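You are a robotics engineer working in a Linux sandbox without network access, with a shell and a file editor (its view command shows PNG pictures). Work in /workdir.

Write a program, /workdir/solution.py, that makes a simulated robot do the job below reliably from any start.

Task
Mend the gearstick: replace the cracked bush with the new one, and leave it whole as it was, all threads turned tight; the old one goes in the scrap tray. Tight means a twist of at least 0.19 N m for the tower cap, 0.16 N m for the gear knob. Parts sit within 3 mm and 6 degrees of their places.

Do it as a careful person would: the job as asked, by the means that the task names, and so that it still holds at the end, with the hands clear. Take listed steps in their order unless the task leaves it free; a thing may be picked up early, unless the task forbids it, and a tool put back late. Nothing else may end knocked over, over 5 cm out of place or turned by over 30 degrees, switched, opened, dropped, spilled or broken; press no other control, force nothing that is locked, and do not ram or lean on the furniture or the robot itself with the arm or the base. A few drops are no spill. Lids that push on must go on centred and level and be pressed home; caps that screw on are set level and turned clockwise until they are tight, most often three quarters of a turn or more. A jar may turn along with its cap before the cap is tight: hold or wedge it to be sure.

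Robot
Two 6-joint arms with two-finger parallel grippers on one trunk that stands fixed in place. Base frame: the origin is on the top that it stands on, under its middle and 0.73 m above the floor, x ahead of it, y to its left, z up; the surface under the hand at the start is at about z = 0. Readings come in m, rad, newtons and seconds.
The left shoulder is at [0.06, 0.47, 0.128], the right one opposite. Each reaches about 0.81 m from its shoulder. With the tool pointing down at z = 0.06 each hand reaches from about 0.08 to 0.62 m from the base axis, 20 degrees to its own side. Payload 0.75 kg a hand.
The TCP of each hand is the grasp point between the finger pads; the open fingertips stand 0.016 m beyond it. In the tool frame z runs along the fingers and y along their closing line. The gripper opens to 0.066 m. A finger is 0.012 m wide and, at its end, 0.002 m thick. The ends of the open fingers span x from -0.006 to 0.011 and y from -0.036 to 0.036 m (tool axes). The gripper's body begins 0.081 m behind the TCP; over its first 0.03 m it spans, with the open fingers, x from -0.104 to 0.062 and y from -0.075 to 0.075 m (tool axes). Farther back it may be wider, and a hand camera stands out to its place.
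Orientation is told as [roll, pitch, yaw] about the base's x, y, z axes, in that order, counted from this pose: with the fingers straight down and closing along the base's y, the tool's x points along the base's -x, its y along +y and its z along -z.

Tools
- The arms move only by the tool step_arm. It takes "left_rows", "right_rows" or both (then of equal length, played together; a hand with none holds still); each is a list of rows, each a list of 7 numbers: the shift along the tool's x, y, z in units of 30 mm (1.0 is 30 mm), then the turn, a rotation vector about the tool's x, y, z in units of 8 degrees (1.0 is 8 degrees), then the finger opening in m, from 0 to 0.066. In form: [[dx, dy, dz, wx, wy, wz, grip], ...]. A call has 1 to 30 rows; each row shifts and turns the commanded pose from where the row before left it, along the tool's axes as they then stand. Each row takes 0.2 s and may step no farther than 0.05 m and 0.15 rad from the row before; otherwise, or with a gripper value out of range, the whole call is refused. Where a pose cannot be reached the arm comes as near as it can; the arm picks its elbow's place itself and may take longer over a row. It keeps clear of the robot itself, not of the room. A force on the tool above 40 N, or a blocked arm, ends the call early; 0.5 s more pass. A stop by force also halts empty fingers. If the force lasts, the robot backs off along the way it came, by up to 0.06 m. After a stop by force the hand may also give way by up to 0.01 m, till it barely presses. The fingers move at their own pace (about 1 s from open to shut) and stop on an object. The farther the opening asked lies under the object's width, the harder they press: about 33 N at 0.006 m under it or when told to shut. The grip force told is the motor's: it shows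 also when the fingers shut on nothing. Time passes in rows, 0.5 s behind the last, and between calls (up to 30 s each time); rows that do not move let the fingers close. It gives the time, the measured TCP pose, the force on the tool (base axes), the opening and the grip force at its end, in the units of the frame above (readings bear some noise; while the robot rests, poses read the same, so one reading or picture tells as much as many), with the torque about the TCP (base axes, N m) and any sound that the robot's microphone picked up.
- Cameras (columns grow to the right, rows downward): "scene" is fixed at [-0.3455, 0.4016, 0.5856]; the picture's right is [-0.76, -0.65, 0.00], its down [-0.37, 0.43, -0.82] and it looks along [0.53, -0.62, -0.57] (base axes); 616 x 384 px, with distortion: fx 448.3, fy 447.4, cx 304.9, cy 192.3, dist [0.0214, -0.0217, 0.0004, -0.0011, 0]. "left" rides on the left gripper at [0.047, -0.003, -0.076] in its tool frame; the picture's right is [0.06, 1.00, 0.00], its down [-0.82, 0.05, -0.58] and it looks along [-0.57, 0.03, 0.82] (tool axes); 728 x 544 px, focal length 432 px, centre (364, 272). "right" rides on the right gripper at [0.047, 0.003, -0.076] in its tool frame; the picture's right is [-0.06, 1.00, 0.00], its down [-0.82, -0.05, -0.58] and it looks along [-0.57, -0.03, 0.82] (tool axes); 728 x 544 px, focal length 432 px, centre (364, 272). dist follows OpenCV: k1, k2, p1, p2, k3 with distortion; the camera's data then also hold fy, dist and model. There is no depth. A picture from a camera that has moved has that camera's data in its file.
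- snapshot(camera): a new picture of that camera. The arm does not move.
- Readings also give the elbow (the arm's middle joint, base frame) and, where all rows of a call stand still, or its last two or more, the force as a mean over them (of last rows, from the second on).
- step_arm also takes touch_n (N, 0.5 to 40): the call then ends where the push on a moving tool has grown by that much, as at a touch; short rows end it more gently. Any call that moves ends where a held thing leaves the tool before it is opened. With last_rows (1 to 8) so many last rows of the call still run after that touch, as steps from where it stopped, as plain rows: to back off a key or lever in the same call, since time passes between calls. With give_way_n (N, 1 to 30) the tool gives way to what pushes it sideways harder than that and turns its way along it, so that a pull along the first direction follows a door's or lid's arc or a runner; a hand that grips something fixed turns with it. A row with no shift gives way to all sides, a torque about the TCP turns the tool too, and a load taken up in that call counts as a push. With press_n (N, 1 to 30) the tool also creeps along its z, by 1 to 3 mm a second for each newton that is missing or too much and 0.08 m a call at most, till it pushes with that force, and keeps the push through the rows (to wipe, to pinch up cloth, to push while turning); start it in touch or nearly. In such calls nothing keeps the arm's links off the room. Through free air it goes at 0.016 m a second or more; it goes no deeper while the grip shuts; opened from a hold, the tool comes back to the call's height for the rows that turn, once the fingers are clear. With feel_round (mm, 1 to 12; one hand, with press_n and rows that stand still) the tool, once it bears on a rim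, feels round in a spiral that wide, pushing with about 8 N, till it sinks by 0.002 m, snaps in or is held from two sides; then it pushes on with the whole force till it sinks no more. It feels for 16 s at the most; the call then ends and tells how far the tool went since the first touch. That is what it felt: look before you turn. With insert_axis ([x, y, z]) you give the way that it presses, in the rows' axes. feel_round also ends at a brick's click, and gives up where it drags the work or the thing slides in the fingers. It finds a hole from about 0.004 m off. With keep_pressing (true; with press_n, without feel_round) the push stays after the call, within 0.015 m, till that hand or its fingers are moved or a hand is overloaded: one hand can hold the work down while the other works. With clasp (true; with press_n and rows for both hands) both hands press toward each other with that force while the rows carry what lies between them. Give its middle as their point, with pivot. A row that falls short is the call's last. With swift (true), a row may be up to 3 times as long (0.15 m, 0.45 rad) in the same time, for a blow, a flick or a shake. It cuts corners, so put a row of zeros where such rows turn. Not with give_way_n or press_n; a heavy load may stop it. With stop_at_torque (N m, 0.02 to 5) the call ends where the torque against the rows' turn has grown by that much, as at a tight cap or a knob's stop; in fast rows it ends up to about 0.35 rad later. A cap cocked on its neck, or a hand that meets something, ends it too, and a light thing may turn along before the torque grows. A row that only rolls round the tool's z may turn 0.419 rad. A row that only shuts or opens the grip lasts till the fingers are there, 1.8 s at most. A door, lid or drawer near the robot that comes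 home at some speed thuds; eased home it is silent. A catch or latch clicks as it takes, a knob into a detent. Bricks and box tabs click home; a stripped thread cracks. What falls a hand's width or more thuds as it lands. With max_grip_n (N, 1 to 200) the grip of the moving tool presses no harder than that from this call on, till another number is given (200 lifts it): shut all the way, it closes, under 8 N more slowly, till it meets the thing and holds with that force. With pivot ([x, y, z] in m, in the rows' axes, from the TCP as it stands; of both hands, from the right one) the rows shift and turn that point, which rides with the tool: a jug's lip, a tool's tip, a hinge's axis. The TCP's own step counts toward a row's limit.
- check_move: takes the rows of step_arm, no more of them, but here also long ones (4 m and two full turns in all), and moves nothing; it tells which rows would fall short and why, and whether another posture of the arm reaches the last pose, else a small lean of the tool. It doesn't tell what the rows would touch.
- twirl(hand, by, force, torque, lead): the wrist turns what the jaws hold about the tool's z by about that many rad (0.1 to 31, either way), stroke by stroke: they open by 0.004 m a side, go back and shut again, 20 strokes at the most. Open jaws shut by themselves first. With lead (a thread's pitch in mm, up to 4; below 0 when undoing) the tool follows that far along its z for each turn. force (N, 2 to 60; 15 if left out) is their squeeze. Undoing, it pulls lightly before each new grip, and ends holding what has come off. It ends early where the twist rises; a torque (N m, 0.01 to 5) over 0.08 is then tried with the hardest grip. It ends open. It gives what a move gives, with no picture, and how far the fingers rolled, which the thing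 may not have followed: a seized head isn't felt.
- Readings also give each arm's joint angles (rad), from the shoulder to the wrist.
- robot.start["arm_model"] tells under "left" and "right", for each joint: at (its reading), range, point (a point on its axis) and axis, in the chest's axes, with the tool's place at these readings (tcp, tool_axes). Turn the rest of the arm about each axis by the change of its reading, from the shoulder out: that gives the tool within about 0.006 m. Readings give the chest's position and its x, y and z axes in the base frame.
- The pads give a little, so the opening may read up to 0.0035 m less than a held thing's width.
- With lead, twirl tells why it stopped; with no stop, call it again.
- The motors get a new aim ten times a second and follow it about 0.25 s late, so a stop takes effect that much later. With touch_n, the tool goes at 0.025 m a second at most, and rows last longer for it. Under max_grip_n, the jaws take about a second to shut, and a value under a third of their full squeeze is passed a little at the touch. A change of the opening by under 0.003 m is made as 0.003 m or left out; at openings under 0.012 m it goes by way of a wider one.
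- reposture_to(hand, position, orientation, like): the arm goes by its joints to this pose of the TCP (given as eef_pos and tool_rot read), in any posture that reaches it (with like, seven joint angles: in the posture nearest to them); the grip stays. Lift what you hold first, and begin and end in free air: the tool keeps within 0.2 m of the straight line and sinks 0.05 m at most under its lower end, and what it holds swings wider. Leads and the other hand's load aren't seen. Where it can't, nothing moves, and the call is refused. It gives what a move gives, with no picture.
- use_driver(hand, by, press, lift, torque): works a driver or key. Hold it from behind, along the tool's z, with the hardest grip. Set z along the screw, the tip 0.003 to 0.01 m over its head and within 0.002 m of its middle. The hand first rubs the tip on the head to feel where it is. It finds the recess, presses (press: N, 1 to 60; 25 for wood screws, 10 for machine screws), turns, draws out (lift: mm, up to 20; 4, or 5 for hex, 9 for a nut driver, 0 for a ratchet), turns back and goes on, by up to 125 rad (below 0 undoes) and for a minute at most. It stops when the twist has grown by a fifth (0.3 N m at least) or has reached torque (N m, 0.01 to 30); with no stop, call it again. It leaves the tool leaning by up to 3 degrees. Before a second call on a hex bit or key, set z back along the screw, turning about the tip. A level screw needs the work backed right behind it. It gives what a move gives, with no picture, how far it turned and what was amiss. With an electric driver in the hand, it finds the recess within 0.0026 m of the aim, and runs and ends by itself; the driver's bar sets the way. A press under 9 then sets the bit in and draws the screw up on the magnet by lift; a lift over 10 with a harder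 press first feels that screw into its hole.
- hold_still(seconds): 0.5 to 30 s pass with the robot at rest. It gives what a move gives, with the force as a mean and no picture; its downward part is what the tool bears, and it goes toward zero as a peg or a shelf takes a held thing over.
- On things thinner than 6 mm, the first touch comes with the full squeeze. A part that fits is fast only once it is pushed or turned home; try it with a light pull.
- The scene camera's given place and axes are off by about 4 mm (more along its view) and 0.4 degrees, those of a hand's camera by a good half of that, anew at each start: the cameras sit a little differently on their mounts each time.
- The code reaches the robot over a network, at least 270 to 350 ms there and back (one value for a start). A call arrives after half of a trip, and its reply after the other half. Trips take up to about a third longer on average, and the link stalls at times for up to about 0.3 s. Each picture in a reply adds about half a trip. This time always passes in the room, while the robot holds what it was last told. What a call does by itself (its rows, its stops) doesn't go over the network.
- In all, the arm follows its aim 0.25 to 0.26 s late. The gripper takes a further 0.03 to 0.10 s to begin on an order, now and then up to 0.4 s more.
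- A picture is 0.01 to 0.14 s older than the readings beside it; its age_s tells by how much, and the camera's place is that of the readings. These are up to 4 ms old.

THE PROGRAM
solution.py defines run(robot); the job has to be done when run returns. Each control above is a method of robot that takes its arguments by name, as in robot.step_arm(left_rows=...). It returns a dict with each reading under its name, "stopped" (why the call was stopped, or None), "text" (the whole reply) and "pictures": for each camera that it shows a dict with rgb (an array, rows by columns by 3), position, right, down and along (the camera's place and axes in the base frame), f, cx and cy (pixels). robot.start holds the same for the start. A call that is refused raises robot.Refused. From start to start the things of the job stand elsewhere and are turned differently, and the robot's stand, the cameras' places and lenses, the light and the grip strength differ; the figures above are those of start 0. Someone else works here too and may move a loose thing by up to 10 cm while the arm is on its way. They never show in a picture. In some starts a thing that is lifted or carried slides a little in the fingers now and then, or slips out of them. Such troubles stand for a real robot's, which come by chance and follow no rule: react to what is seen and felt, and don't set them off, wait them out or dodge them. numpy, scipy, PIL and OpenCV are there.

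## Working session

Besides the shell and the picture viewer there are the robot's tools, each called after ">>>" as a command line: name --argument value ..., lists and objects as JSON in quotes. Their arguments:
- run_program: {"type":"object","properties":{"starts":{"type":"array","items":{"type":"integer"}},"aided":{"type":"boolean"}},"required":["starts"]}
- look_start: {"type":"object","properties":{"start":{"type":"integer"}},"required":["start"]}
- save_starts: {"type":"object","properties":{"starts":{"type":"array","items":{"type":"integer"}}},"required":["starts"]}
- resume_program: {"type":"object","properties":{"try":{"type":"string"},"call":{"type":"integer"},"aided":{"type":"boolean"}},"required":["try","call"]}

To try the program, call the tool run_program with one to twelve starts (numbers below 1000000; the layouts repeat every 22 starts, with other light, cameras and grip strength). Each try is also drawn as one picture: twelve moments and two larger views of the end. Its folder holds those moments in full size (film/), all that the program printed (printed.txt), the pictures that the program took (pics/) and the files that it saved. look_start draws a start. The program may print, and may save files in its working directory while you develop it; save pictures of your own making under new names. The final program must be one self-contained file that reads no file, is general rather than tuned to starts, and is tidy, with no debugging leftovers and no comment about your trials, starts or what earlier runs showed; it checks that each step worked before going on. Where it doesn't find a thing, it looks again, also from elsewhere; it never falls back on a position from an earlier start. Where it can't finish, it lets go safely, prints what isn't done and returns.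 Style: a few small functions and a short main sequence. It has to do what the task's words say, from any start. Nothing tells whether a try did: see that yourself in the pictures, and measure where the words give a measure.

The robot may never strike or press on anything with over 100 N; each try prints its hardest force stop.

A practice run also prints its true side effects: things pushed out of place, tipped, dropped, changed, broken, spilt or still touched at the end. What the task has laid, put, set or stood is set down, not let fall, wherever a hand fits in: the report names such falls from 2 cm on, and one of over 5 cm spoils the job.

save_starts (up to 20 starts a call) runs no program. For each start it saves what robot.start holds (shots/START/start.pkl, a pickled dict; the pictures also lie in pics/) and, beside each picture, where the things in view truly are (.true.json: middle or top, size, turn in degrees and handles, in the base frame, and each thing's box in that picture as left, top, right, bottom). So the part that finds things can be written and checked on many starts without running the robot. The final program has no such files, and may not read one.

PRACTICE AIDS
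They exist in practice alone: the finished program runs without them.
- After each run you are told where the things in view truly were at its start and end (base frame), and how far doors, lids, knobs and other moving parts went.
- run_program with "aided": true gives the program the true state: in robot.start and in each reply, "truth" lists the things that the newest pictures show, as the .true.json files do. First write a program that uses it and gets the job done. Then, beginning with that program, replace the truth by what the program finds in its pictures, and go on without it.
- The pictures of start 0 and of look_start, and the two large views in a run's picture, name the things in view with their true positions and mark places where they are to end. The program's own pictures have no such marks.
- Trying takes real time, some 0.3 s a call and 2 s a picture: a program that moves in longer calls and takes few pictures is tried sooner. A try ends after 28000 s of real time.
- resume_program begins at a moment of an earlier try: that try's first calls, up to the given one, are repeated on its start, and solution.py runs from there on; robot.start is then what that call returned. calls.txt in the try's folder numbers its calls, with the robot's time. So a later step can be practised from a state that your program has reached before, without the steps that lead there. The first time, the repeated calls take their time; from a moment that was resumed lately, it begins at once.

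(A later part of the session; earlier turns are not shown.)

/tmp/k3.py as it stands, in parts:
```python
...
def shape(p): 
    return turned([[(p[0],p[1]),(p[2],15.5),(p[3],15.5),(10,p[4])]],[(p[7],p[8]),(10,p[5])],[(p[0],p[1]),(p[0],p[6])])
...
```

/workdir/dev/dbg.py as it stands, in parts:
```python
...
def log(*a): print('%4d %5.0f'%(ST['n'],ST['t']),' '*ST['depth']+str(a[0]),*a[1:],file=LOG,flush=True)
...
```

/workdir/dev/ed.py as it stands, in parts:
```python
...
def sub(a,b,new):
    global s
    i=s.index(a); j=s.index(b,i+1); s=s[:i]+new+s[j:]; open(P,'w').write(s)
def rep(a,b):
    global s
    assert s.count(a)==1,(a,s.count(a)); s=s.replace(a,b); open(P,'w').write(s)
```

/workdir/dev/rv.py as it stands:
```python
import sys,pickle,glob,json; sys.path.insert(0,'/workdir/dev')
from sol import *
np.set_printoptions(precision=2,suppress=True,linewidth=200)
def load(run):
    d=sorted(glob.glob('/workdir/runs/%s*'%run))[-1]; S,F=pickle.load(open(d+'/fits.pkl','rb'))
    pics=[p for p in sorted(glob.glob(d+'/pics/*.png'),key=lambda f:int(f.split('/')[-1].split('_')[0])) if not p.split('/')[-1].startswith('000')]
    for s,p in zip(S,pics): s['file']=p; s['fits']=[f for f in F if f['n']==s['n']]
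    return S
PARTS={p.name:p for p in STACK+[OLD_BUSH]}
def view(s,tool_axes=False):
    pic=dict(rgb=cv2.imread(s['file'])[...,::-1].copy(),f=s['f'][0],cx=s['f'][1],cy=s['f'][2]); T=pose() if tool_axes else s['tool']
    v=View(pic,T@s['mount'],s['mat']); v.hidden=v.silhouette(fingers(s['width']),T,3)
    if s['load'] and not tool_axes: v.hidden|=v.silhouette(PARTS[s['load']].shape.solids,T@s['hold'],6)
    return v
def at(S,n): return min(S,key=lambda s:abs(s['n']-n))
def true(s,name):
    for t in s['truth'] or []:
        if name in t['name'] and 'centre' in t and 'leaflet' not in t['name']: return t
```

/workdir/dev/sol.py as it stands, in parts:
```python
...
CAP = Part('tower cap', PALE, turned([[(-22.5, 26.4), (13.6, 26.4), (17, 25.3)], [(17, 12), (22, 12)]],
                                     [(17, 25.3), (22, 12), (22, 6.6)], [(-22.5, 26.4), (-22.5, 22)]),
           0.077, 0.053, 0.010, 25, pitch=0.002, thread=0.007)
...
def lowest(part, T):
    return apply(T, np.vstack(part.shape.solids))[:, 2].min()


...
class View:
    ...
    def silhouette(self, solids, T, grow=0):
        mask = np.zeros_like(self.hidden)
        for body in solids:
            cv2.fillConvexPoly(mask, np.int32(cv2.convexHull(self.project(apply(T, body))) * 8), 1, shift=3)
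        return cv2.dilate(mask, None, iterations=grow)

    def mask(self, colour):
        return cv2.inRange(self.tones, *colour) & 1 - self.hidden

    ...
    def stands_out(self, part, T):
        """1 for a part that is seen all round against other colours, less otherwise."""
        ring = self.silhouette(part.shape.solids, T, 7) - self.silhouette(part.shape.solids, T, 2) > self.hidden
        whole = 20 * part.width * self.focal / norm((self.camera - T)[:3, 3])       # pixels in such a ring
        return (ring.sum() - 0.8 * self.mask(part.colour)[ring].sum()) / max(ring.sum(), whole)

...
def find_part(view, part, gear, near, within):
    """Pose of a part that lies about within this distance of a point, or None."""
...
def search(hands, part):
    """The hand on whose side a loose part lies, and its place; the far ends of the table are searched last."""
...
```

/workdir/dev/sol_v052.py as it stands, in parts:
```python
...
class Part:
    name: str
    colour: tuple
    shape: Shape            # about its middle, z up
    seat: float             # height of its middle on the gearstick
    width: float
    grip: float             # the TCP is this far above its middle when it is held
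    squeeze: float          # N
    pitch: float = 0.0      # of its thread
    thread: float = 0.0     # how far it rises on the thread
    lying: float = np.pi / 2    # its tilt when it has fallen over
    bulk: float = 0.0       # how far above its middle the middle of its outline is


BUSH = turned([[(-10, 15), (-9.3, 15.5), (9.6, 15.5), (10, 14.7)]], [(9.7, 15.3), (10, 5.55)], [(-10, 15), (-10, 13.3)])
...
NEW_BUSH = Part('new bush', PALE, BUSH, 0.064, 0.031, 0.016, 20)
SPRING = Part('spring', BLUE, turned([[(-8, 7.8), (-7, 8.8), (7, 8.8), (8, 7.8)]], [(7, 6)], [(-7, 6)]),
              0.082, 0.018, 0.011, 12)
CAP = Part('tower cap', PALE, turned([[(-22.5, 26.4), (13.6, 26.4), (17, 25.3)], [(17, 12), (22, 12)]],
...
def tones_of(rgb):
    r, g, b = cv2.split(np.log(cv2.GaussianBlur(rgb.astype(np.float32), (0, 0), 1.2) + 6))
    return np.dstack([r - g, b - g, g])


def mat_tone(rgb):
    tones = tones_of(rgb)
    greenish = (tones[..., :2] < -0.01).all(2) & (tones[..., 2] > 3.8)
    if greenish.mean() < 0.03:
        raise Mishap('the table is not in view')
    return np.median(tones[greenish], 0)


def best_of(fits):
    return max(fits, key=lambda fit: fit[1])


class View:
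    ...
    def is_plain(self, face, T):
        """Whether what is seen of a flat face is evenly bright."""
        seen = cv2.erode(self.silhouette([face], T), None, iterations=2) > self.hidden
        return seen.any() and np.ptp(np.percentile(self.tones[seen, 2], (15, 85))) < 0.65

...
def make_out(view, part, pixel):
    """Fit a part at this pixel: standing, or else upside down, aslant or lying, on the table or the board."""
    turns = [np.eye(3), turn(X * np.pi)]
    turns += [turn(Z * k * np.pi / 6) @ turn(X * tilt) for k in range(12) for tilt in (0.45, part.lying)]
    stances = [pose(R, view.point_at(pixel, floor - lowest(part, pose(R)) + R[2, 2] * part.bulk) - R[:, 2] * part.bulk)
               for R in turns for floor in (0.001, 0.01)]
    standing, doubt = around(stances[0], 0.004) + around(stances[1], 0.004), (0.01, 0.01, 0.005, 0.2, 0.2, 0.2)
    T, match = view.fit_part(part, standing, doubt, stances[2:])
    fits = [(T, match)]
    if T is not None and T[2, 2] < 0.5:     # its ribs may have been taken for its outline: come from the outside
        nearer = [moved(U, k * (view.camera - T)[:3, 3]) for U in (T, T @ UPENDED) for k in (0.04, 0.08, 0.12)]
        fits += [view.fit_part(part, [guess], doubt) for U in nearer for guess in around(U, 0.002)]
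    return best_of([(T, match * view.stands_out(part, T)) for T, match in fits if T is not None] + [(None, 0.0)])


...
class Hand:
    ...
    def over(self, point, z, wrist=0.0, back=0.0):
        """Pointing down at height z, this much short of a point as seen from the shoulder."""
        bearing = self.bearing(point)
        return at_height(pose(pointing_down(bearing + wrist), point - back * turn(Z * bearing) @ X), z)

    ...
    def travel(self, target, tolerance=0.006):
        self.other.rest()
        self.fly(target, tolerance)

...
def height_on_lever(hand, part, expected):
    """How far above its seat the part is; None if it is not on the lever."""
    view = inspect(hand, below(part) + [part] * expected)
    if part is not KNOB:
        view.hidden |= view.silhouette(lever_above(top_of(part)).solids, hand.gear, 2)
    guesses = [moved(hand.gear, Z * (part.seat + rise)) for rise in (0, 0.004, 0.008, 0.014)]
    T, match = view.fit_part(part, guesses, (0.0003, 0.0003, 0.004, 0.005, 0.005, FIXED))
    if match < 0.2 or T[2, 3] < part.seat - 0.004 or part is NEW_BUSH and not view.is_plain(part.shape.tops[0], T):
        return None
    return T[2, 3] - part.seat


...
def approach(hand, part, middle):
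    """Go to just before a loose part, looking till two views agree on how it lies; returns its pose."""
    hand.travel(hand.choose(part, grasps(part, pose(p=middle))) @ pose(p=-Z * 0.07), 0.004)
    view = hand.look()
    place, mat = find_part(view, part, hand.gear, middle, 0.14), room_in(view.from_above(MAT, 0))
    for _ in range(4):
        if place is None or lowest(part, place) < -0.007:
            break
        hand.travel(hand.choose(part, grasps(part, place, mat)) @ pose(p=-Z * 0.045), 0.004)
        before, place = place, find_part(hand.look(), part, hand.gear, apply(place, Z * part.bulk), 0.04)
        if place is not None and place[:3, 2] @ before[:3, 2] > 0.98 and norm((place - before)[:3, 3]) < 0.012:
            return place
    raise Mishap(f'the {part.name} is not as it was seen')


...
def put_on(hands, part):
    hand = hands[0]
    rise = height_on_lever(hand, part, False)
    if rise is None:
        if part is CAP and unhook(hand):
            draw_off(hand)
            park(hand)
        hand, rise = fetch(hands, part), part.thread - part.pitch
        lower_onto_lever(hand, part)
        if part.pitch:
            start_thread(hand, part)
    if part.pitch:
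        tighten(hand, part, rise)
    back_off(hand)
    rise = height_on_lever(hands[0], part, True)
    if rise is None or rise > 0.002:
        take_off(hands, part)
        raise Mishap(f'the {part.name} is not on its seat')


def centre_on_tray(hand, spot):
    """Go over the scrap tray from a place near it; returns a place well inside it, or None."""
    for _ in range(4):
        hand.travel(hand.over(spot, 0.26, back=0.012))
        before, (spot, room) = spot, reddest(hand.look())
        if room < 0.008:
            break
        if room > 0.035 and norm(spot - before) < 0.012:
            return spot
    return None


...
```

View /workdir/pics/m.png

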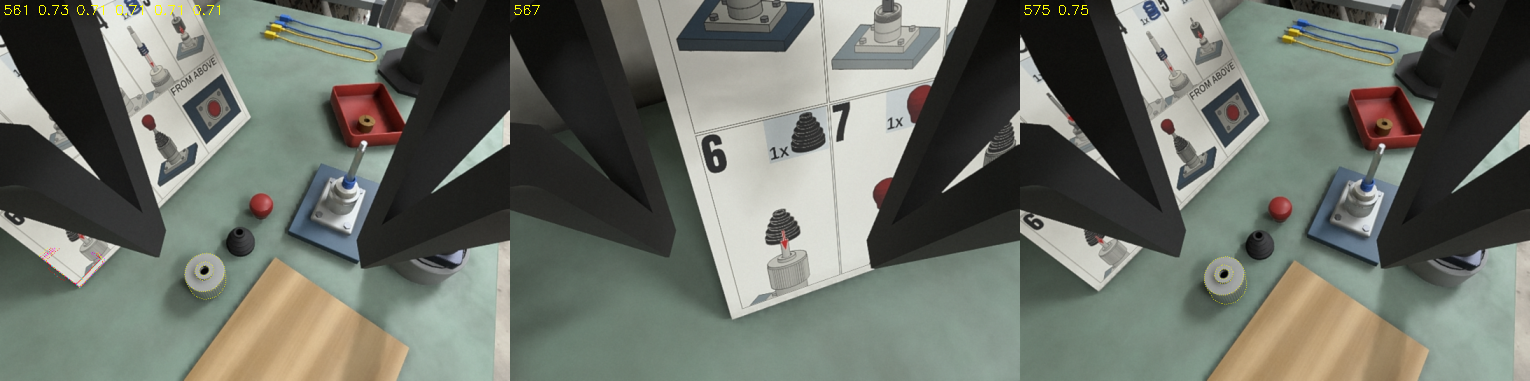

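```bash
cd /workdir/dev; cat > /tmp/t.py <<'EOF'
from rv import *
import sol
S=load('053_start339')
mo=sol.make_out
def m2(v,p,c):
    T,sc=mo(v,p,c)
    if T is not None:
        A=v.silhouette(p.shape.solids,T)>v.hidden
        print(c,T[:3,3]*1e3,'sc %.2f col %.2f so %.2f low %.0f seen %.2f'%(sc,(A&v.mask(p.colour)).sum()/A.sum(),v.stands_out(p,T),lowest(p,T)*1e3,A.sum()/v.silhouette(p.shape.solids,T).sum()))
    return T,sc
sol.make_out=m2
for n in (561,575):
    s=at(S,n); v=view(s); print(n); sol.find_part(v,CAP,s['gear'],X*0.15,0.42)
EOF
PYTHONPATH=.:$PYTHONPATH python3 /tmp/t.py; cd ..; python3 - <<'EOF'
import glob,re,collections
Z=collections.defaultdict(list)
for f in glob.glob('runs/0[45]*/log.txt'):
    for l in open(f):
        m=re.search(r'find_part ([a-z ]+) \[\S+ \S+ (\S+)\]',l)
        if m: Z[m[1]].append(float(m[2]))
for k,v in Z.items(): v.sort(); print(k,len(v),v[:4],v[len(v)//2],v[-8:])
EOF
```

```text
561
[434.82 153.03] [265.84 188.61  23.63] sc 0.58 col 0.80 so 1.00 low -1 seen 1.00
[625.28 169.04] [397.61 253.65  83.53] sc 0.65 col 0.99 so 0.86 low 57 seen 0.75
575
[435.4  147.98] [263.18 189.86  28.69] sc 0.57 col 0.76 so 1.00 low 5 seen 1.00
new bush 276 [9.0, 9.2, 9.3, 9.3] 17.9 [23.0, 23.1, 23.6, 25.3, 25.9, 26.1, 34.3, 35.6]
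spring 245 [4.5, 5.5, 5.7, 6.2] 9.6 [19.4, 19.5, 19.7, 19.9, 20.1, 20.1, 20.4, 20.8]
tower cap 263 [12.0, 12.2, 16.4, 17.7] 24.6 [34.7, 35.0, 35.4, 35.4, 37.1, 38.2, 38.3, 83.5]
gaiter 235 [16.8, 17.7, 18.3, 18.3] 21.8 [30.3, 30.4, 30.5, 30.5, 31.1, 31.1, 31.4, 32.3]
gear knob 201 [15.1, 17.2, 17.5, 17.6] 22.2 [24.8, 25.0, 25.4, 25.5, 25.6, 25.8, 26.4, 28.8]
cracked bush 3 [9.9, 10.1, 10.2] 10.1 [9.9, 10.1, 10.2]
```

```bash
cd /workdir/dev; cat > /tmp/e.py <<'EOF'
from ed import *
sub('def mat_tone(rgb):','def best_of(fits):','''def mat_tone(rgb):
    """The colour of the mat, which is the greenest big thing in a view of the table."""
    tones = tones_of(rgb).reshape(-1, 3)
    tones = tones[tones[:, 2] > np.percentile(tones[:, 2], 80) - 1]
    greenest = np.median(tones[np.argsort(tones[:, :2].sum(1))[:len(tones) // 4]], 0)
    return np.median(tones[(abs(tones - greenest)[:, :2] < 0.08).all(1)], 0)


''')
rep('''    bulk: float = 0.0       # how far above its middle the middle of its outline is
''','''    bulk: float = 0.0       # how far above its middle the middle of its outline is
    slack: float = 0.002    # how exactly its height on the lever can be seen
''')
rep("0.082, 0.018, 0.011, 12)","0.082, 0.018, 0.011, 12, slack=0.004)")
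rep('''    if match < 0.2 or T[2, 3] < part.seat - 0.004 or part is NEW_BUSH and not view.is_plain(part.shape.tops[0], T):
        return None
    return T[2, 3] - part.seat
''','''    if match < 0.2 or T[2, 3] < part.seat - 2 * part.slack:
        return None
    return T[2, 3] - part.seat if part is not NEW_BUSH or view.is_plain(part.shape.tops[0], T) else None
''')
rep("if rise is None or rise > 0.002:","if rise is None or rise > part.slack:")
rep('''    return best_of([(T, match * view.stands_out(part, T)) for T, match in fits if T is not None] + [(None, 0.0)])
''','''    fits = [(T, match * view.stands_out(part, T)) for T, match in fits if T is not None and lowest(part, T) < 0.035]
    return best_of(fits + [(None, 0.0)])
''')
rep('''    for _ in range(4):
        hand.travel(hand.over(spot, 0.26, back=0.012))
''','''    for needed in (0.042, 0.04, 0.037, 0.034):
        hand.travel(hand.over(spot, 0.32, back=0.012), 0.01)
''')
rep("if room > 0.035 and norm(spot - before) < 0.012:","if room > needed and norm(spot - before) < 0.04:")
EOF
cat ed.py; PYTHONPATH=. python3 /tmp/e.py; cat > /tmp/t.py <<'EOF'
from rv import *
import sol_v052 as old, os
D=[];N=[]
for d in sorted(glob.glob('/workdir/runs/05[123]*')+glob.glob('/workdir/runs/04[34]*')):
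    for side in ('left','right'):
        fs=sorted([f for f in glob.glob(d+'/pics/*_%s.png'%side) if not os.path.basename(f).startswith('000')],key=lambda f:int(os.path.basename(f).split('_')[0]))
        if not fs: continue
        rgb=cv2.imread(fs[0])[...,::-1].copy(); n=mat_tone(rgb); N.append(n)
        try: o=old.mat_tone(rgb); D.append(n-o)
        except old.Mishap: print(d,side,n); continue
        if abs(n-o)[:2].max()>0.015: print(d,side,o,n)
np.set_printoptions(precision=3)
print(np.percentile(D,[0,10,50,90,100],axis=0))
EOF
PYTHONPATH=.:$PYTHONPATH python3 /tmp/t.py
```

```text
P='/workdir/dev/sol.py'
s=open(P).read()
def sub(a,b,new):
    global s
    i=s.index(a); j=s.index(b,i+1); s=s[:i]+new+s[j:]; open(P,'w').write(s)
def rep(a,b):
    global s
    assert s.count(a)==1,(a,s.count(a)); s=s.replace(a,b); open(P,'w').write(s)
/workdir/runs/053_start337 right [-0.18  0.04  5.01]
[[-0.013 -0.013 -0.023]
 [-0.005 -0.003  0.001]
 [-0.001 -0.     0.007]
 [ 0.     0.     0.024]
 [ 0.01   0.012  0.083]]
```

>>> save_starts --starts '[1000,1001,1002,1003,1004,1005,1006,1007,1008,1009,1010,1011,1012,1013,1014,1015,1016,1017,1018,1019]'

```text
shots/1000: start.pkl, pics/000_scene.true.json, pics/000_right.true.json, pics/000_left.true.json
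shots/1001: start.pkl, pics/000_scene.true.json, pics/000_right.true.json, pics/000_left.true.json
shots/1002: start.pkl, pics/000_scene.true.json, pics/000_right.true.json, pics/000_left.true.json
shots/1003: start.pkl, pics/000_scene.true.json, pics/000_right.true.json, pics/000_left.true.json
shots/1004: start.pkl, pics/000_scene.true.json, pics/000_right.true.json, pics/000_left.true.json
shots/1005: start.pkl, pics/000_scene.true.json, pics/000_right.true.json, pics/000_left.true.json
shots/1006: start.pkl, pics/000_scene.true.json, pics/000_right.true.json, pics/000_left.true.json
shots/1007: start.pkl, pics/000_scene.true.json, pics/000_right.true.json, pics/000_left.true.json
shots/1008: start.pkl, pics/000_scene.true.json, pics/000_right.true.json, pics/000_left.true.json
shots/1009: start.pkl, pics/000_scene.true.json, pics/000_right.true.json, pics/000_left.true.json
shots/1010: start.pkl, pics/000_scene.true.json, pics/000_right.true.json, pics/000_left.true.json
shots/1011: start.pkl, pics/000_scene.true.json, pics/000_right.true.json, pics/000_left.true.json
shots/1012: start.pkl, pics/000_scene.true.json, pics/000_right.true.json, pics/000_left.true.json
shots/1013: start.pkl, pics/000_scene.true.json, pics/000_right.true.json, pics/000_left.true.json
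shots/1014: start.pkl, pics/000_scene.true.json, pics/000_right.true.json, pics/000_left.true.json
shots/1015: start.pkl, pics/000_scene.true.json, pics/000_right.true.json, pics/000_left.true.json
shots/1016: start.pkl, pics/000_scene.true.json, pics/000_right.true.json, pics/000_left.true.json
shots/1017: start.pkl, pics/000_scene.true.json, pics/000_right.true.json, pics/000_left.true.json
shots/1018: start.pkl, pics/000_scene.true.json, pics/000_right.true.json, pics/000_left.true.json
shots/1019: start.pkl, pics/000_scene.true.json, pics/000_right.true.json, pics/000_left.true.json
```

>>> save_starts --starts '[1020,1021,1022,1023,1024,1025,1026,1027,1028,1029,1030,1031,1032,1033,1034,1035,1036,1037,1038,1039]'

```text
shots/1020: start.pkl, pics/000_scene.true.json, pics/000_right.true.json, pics/000_left.true.json
shots/1021: start.pkl, pics/000_scene.true.json, pics/000_right.true.json, pics/000_left.true.json
shots/1022: start.pkl, pics/000_scene.true.json, pics/000_right.true.json, pics/000_left.true.json
shots/1023: start.pkl, pics/000_scene.true.json, pics/000_right.true.json, pics/000_left.true.json
shots/1024: start.pkl, pics/000_scene.true.json, pics/000_right.true.json, pics/000_left.true.json
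shots/1025: start.pkl, pics/000_scene.true.json, pics/000_right.true.json, pics/000_left.true.json
shots/1026: start.pkl, pics/000_scene.true.json, pics/000_right.true.json, pics/000_left.true.json
shots/1027: start.pkl, pics/000_scene.true.json, pics/000_right.true.json, pics/000_left.true.json
shots/1028: start.pkl, pics/000_scene.true.json, pics/000_right.true.json, pics/000_left.true.json
shots/1029: start.pkl, pics/000_scene.true.json, pics/000_right.true.json, pics/000_left.true.json
shots/1030: start.pkl, pics/000_scene.true.json, pics/000_right.true.json, pics/000_left.true.json
shots/1031: start.pkl, pics/000_scene.true.json, pics/000_right.true.json, pics/000_left.true.json
shots/1032: start.pkl, pics/000_scene.true.json, pics/000_right.true.json, pics/000_left.true.json
shots/1033: start.pkl, pics/000_scene.true.json, pics/000_right.true.json, pics/000_left.true.json
shots/1034: start.pkl, pics/000_scene.true.json, pics/000_right.true.json, pics/000_left.true.json
shots/1035: start.pkl, pics/000_scene.true.json, pics/000_right.true.json, pics/000_left.true.json
shots/1036: start.pkl, pics/000_scene.true.json, pics/000_right.true.json, pics/000_left.true.json
shots/1037: start.pkl, pics/000_scene.true.json, pics/000_right.true.json, pics/000_left.true.json
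shots/1038: start.pkl, pics/000_scene.true.json, pics/000_right.true.json, pics/000_left.true.json
shots/1039: start.pkl, pics/000_scene.true.json, pics/000_right.true.json, pics/000_left.true.json
```

>>> save_starts --starts '[1040,1041,1042,1043,1044,1045,1046,1047,1048,1049,1050,1051,1052,1053,1054,1055,1056,1057,1058,1059]'

```text
shots/1040: start.pkl, pics/000_scene.true.json, pics/000_right.true.json, pics/000_left.true.json
shots/1041: start.pkl, pics/000_scene.true.json, pics/000_right.true.json, pics/000_left.true.json
shots/1042: start.pkl, pics/000_scene.true.json, pics/000_right.true.json, pics/000_left.true.json
shots/1043: start.pkl, pics/000_scene.true.json, pics/000_right.true.json, pics/000_left.true.json
shots/1044: start.pkl, pics/000_scene.true.json, pics/000_right.true.json, pics/000_left.true.json
shots/1045: start.pkl, pics/000_scene.true.json, pics/000_right.true.json, pics/000_left.true.json
shots/1046: start.pkl, pics/000_scene.true.json, pics/000_right.true.json, pics/000_left.true.json
shots/1047: start.pkl, pics/000_scene.true.json, pics/000_right.true.json, pics/000_left.true.json
shots/1048: start.pkl, pics/000_scene.true.json, pics/000_right.true.json, pics/000_left.true.json
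shots/1049: start.pkl, pics/000_scene.true.json, pics/000_right.true.json, pics/000_left.true.json
shots/1050: start.pkl, pics/000_scene.true.json, pics/000_right.true.json, pics/000_left.true.json
shots/1051: start.pkl, pics/000_scene.true.json, pics/000_right.true.json, pics/000_left.true.json
shots/1052: start.pkl, pics/000_scene.true.json, pics/000_right.true.json, pics/000_left.true.json
shots/1053: start.pkl, pics/000_scene.true.json, pics/000_right.true.json, pics/000_left.true.json
shots/1054: start.pkl, pics/000_scene.true.json, pics/000_right.true.json, pics/000_left.true.json
shots/1055: start.pkl, pics/000_scene.true.json, pics/000_right.true.json, pics/000_left.true.json
shots/1056: start.pkl, pics/000_scene.true.json, pics/000_right.true.json, pics/000_left.true.json
shots/1057: start.pkl, pics/000_scene.true.json, pics/000_right.true.json, pics/000_left.true.json
shots/1058: start.pkl, pics/000_scene.true.json, pics/000_right.true.json, pics/000_left.true.json
shots/1059: start.pkl, pics/000_scene.true.json, pics/000_right.true.json, pics/000_left.true.json
```

>>> save_starts --starts '[1060,1061,1062,1063,1064,1065,1066,1067,1068,1069,1070,1071,1072,1073,1074,1075,1076,1077,1078,1079]'

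```text
shots/1060: start.pkl, pics/000_scene.true.json, pics/000_right.true.json, pics/000_left.true.json
shots/1061: start.pkl, pics/000_scene.true.json, pics/000_right.true.json, pics/000_left.true.json
shots/1062: start.pkl, pics/000_scene.true.json, pics/000_right.true.json, pics/000_left.true.json
shots/1063: start.pkl, pics/000_scene.true.json, pics/000_right.true.json, pics/000_left.true.json
shots/1064: start.pkl, pics/000_scene.true.json, pics/000_right.true.json, pics/000_left.true.json
shots/1065: start.pkl, pics/000_scene.true.json, pics/000_right.true.json, pics/000_left.true.json
shots/1066: start.pkl, pics/000_scene.true.json, pics/000_right.true.json, pics/000_left.true.json
shots/1067: start.pkl, pics/000_scene.true.json, pics/000_right.true.json, pics/000_left.true.json
shots/1068: start.pkl, pics/000_scene.true.json, pics/000_right.true.json, pics/000_left.true.json
shots/1069: start.pkl, pics/000_scene.true.json, pics/000_right.true.json, pics/000_left.true.json
shots/1070: start.pkl, pics/000_scene.true.json, pics/000_right.true.json, pics/000_left.true.json
shots/1071: start.pkl, pics/000_scene.true.json, pics/000_right.true.json, pics/000_left.true.json
shots/1072: start.pkl, pics/000_scene.true.json, pics/000_right.true.json, pics/000_left.true.json
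shots/1073: start.pkl, pics/000_scene.true.json, pics/000_right.true.json, pics/000_left.true.json
shots/1074: start.pkl, pics/000_scene.true.json, pics/000_right.true.json, pics/000_left.true.json
shots/1075: start.pkl, pics/000_scene.true.json, pics/000_right.true.json, pics/000_left.true.json
shots/1076: start.pkl, pics/000_scene.true.json, pics/000_right.true.json, pics/000_left.true.json
shots/1077: start.pkl, pics/000_scene.true.json, pics/000_right.true.json, pics/000_left.true.json
shots/1078: start.pkl, pics/000_scene.true.json, pics/000_right.true.json, pics/000_left.true.json
shots/1079: start.pkl, pics/000_scene.true.json, pics/000_right.true.json, pics/000_left.true.json
```

>>> save_starts --starts '[1080,1081,1082,1083,1084,1085,1086,1087,1088,1089,1090,1091,1092,1093,1094,1095,1096,1097,1098,1099]'

```text
shots/1080: start.pkl, pics/000_scene.true.json, pics/000_right.true.json, pics/000_left.true.json
shots/1081: start.pkl, pics/000_scene.true.json, pics/000_right.true.json, pics/000_left.true.json
shots/1082: start.pkl, pics/000_scene.true.json, pics/000_right.true.json, pics/000_left.true.json
shots/1083: start.pkl, pics/000_scene.true.json, pics/000_right.true.json, pics/000_left.true.json
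shots/1084: start.pkl, pics/000_scene.true.json, pics/000_right.true.json, pics/000_left.true.json
shots/1085: start.pkl, pics/000_scene.true.json, pics/000_right.true.json, pics/000_left.true.json
shots/1086: start.pkl, pics/000_scene.true.json, pics/000_right.true.json, pics/000_left.true.json
shots/1087: start.pkl, pics/000_scene.true.json, pics/000_right.true.json, pics/000_left.true.json
shots/1088: start.pkl, pics/000_scene.true.json, pics/000_right.true.json, pics/000_left.true.json
shots/1089: start.pkl, pics/000_scene.true.json, pics/000_right.true.json, pics/000_left.true.json
shots/1090: start.pkl, pics/000_scene.true.json, pics/000_right.true.json, pics/000_left.true.json
shots/1091: start.pkl, pics/000_scene.true.json, pics/000_right.true.json, pics/000_left.true.json
shots/1092: start.pkl, pics/000_scene.true.json, pics/000_right.true.json, pics/000_left.true.json
shots/1093: start.pkl, pics/000_scene.true.json, pics/000_right.true.json, pics/000_left.true.json
shots/1094: start.pkl, pics/000_scene.true.json, pics/000_right.true.json, pics/000_left.true.json
shots/1095: start.pkl, pics/000_scene.true.json, pics/000_right.true.json, pics/000_left.true.json
shots/1096: start.pkl, pics/000_scene.true.json, pics/000_right.true.json, pics/000_left.true.json
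shots/1097: start.pkl, pics/000_scene.true.json, pics/000_right.true.json, pics/000_left.true.json
shots/1098: start.pkl, pics/000_scene.true.json, pics/000_right.true.json, pics/000_left.true.json
shots/1099: start.pkl, pics/000_scene.true.json, pics/000_right.true.json, pics/000_left.true.json
```

>>> save_starts --starts '[1100,1101,1102,1103,1104,1105,1106,1107,1108,1109,1110,1111,1112,1113,1114,1115,1116,1117,1118,1119]'

```text
shots/1100: start.pkl, pics/000_scene.true.json, pics/000_right.true.json, pics/000_left.true.json
shots/1101: start.pkl, pics/000_scene.true.json, pics/000_right.true.json, pics/000_left.true.json
shots/1102: start.pkl, pics/000_scene.true.json, pics/000_right.true.json, pics/000_left.true.json
shots/1103: start.pkl, pics/000_scene.true.json, pics/000_right.true.json, pics/000_left.true.json
shots/1104: start.pkl, pics/000_scene.true.json, pics/000_right.true.json, pics/000_left.true.json
shots/1105: start.pkl, pics/000_scene.true.json, pics/000_right.true.json, pics/000_left.true.json
shots/1106: start.pkl, pics/000_scene.true.json, pics/000_right.true.json, pics/000_left.true.json
shots/1107: start.pkl, pics/000_scene.true.json, pics/000_right.true.json, pics/000_left.true.json
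shots/1108: start.pkl, pics/000_scene.true.json, pics/000_right.true.json, pics/000_left.true.json
shots/1109: start.pkl, pics/000_scene.true.json, pics/000_right.true.json, pics/000_left.true.json
shots/1110: start.pkl, pics/000_scene.true.json, pics/000_right.true.json, pics/000_left.true.json
shots/1111: start.pkl, pics/000_scene.true.json, pics/000_right.true.json, pics/000_left.true.json
shots/1112: start.pkl, pics/000_scene.true.json, pics/000_right.true.json, pics/000_left.true.json
shots/1113: start.pkl, pics/000_scene.true.json, pics/000_right.true.json, pics/000_left.true.json
shots/1114: start.pkl, pics/000_scene.true.json, pics/000_right.true.json, pics/000_left.true.json
shots/1115: start.pkl, pics/000_scene.true.json, pics/000_right.true.json, pics/000_left.true.json
shots/1116: start.pkl, pics/000_scene.true.json, pics/000_right.true.json, pics/000_left.true.json
shots/1117: start.pkl, pics/000_scene.true.json, pics/000_right.true.json, pics/000_left.true.json
shots/1118: start.pkl, pics/000_scene.true.json, pics/000_right.true.json, pics/000_left.true.json
shots/1119: start.pkl, pics/000_scene.true.json, pics/000_right.true.json, pics/000_left.true.json
```

```bash
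cd /workdir/dev; cat > cast.py <<'EOF'
from rv import *
import os
np.set_printoptions(precision=2)
R=[]
for d in sorted(glob.glob('/workdir/shots/1???'))+sorted(glob.glob('/workdir/runs/05[13]*')):
    for side in ('left','right'):
        rgb=cv2.imread(d+'/pics/000_%s.png'%side)[...,::-1].copy()
        top=rgb[10:110,200:530]; t=np.median(tones_of(top).reshape(-1,3),0)
        g=top[...,1].astype(np.float32); noise=1.48*np.median(abs(g-cv2.GaussianBlur(g,(0,0),2)))
        G=cv2.GaussianBlur(rgb[...,1].astype(np.float32),(0,0),0.6); G2=cv2.GaussianBlur(G,(0,0),1.5)
        m=lambda G:np.hypot(cv2.Sobel(G,-1,1,0),cv2.Sobel(G,-1,0,1)); a,b=m(G),m(G2); k=b>np.percentile(b,99.7)
        fin=np.median(rgb[330:400,60:120].reshape(-1,3),0)
        R.append((os.path.basename(d),side,*t,noise,np.median(a[k]/b[k]),fin[1]))
names='r-g b-g g noise sharp finger'.split()
for side in ('left','right'):
    S=[r for r in R if r[1]==side]
    for i,n in enumerate(names):
        S.sort(key=lambda r:r[2+i]); f=lambda r:'%s:%.2f'%(r[0].replace('start',''),r[2+i])
        print(side,n,*map(f,S[:3]),'| %.2f |'%S[len(S)//2][2+i],*map(f,S[-3:]))
EOF
PYTHONPATH=.:$PYTHONPATH python3 cast.py
```

```text
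left r-g 053_334:-0.21 1003:-0.19 1000:-0.18 | -0.12 | 051_223:-0.05 1087:-0.05 051_222:-0.05
left b-g 1100:-0.21 051_222:-0.19 1079:-0.19 | -0.11 | 1014:-0.05 1039:-0.03 1085:-0.03
left g 1034:4.50 1066:4.68 1100:4.70 | 4.94 | 053_335:5.26 051_225:5.27 1050:5.39
left noise 1072:0.64 1107:0.68 1040:0.69 | 1.44 | 1087:3.35 1002:3.49 1031:3.51
left sharp 1090:1.46 1068:1.47 1083:1.50 | 1.76 | 1007:2.05 1119:2.06 1079:2.09
left finger 1018:22.00 1034:25.00 051_231:30.00 | 42.00 | 1116:62.00 1061:63.00 053_335:64.00
right r-g 1004:-0.20 1017:-0.17 053_337:-0.17 | -0.11 | 1066:-0.03 1084:-0.02 1082:-0.02
right b-g 051_226:-0.20 1024:-0.19 051_223:-0.18 | -0.12 | 1030:-0.03 1085:-0.03 053_337:0.04
right g 1017:4.58 1070:4.65 051_224:4.67 | 4.99 | 053_338:5.29 1112:5.31 1002:5.34
right noise 053_337:0.65 051_224:0.65 1007:0.67 | 1.23 | 051_229:2.50 1088:2.56 1100:2.90
right sharp 1040:1.44 1115:1.45 051_229:1.46 | 1.75 | 051_230:2.07 1052:2.08 1048:2.11
right finger 051_229:23.00 1070:29.00 1058:32.00 | 50.00 | 1118:67.00 053_339:71.00 053_338:73.00
```

```bash
cd /workdir; dev/mk
```

```text
(no output)
```

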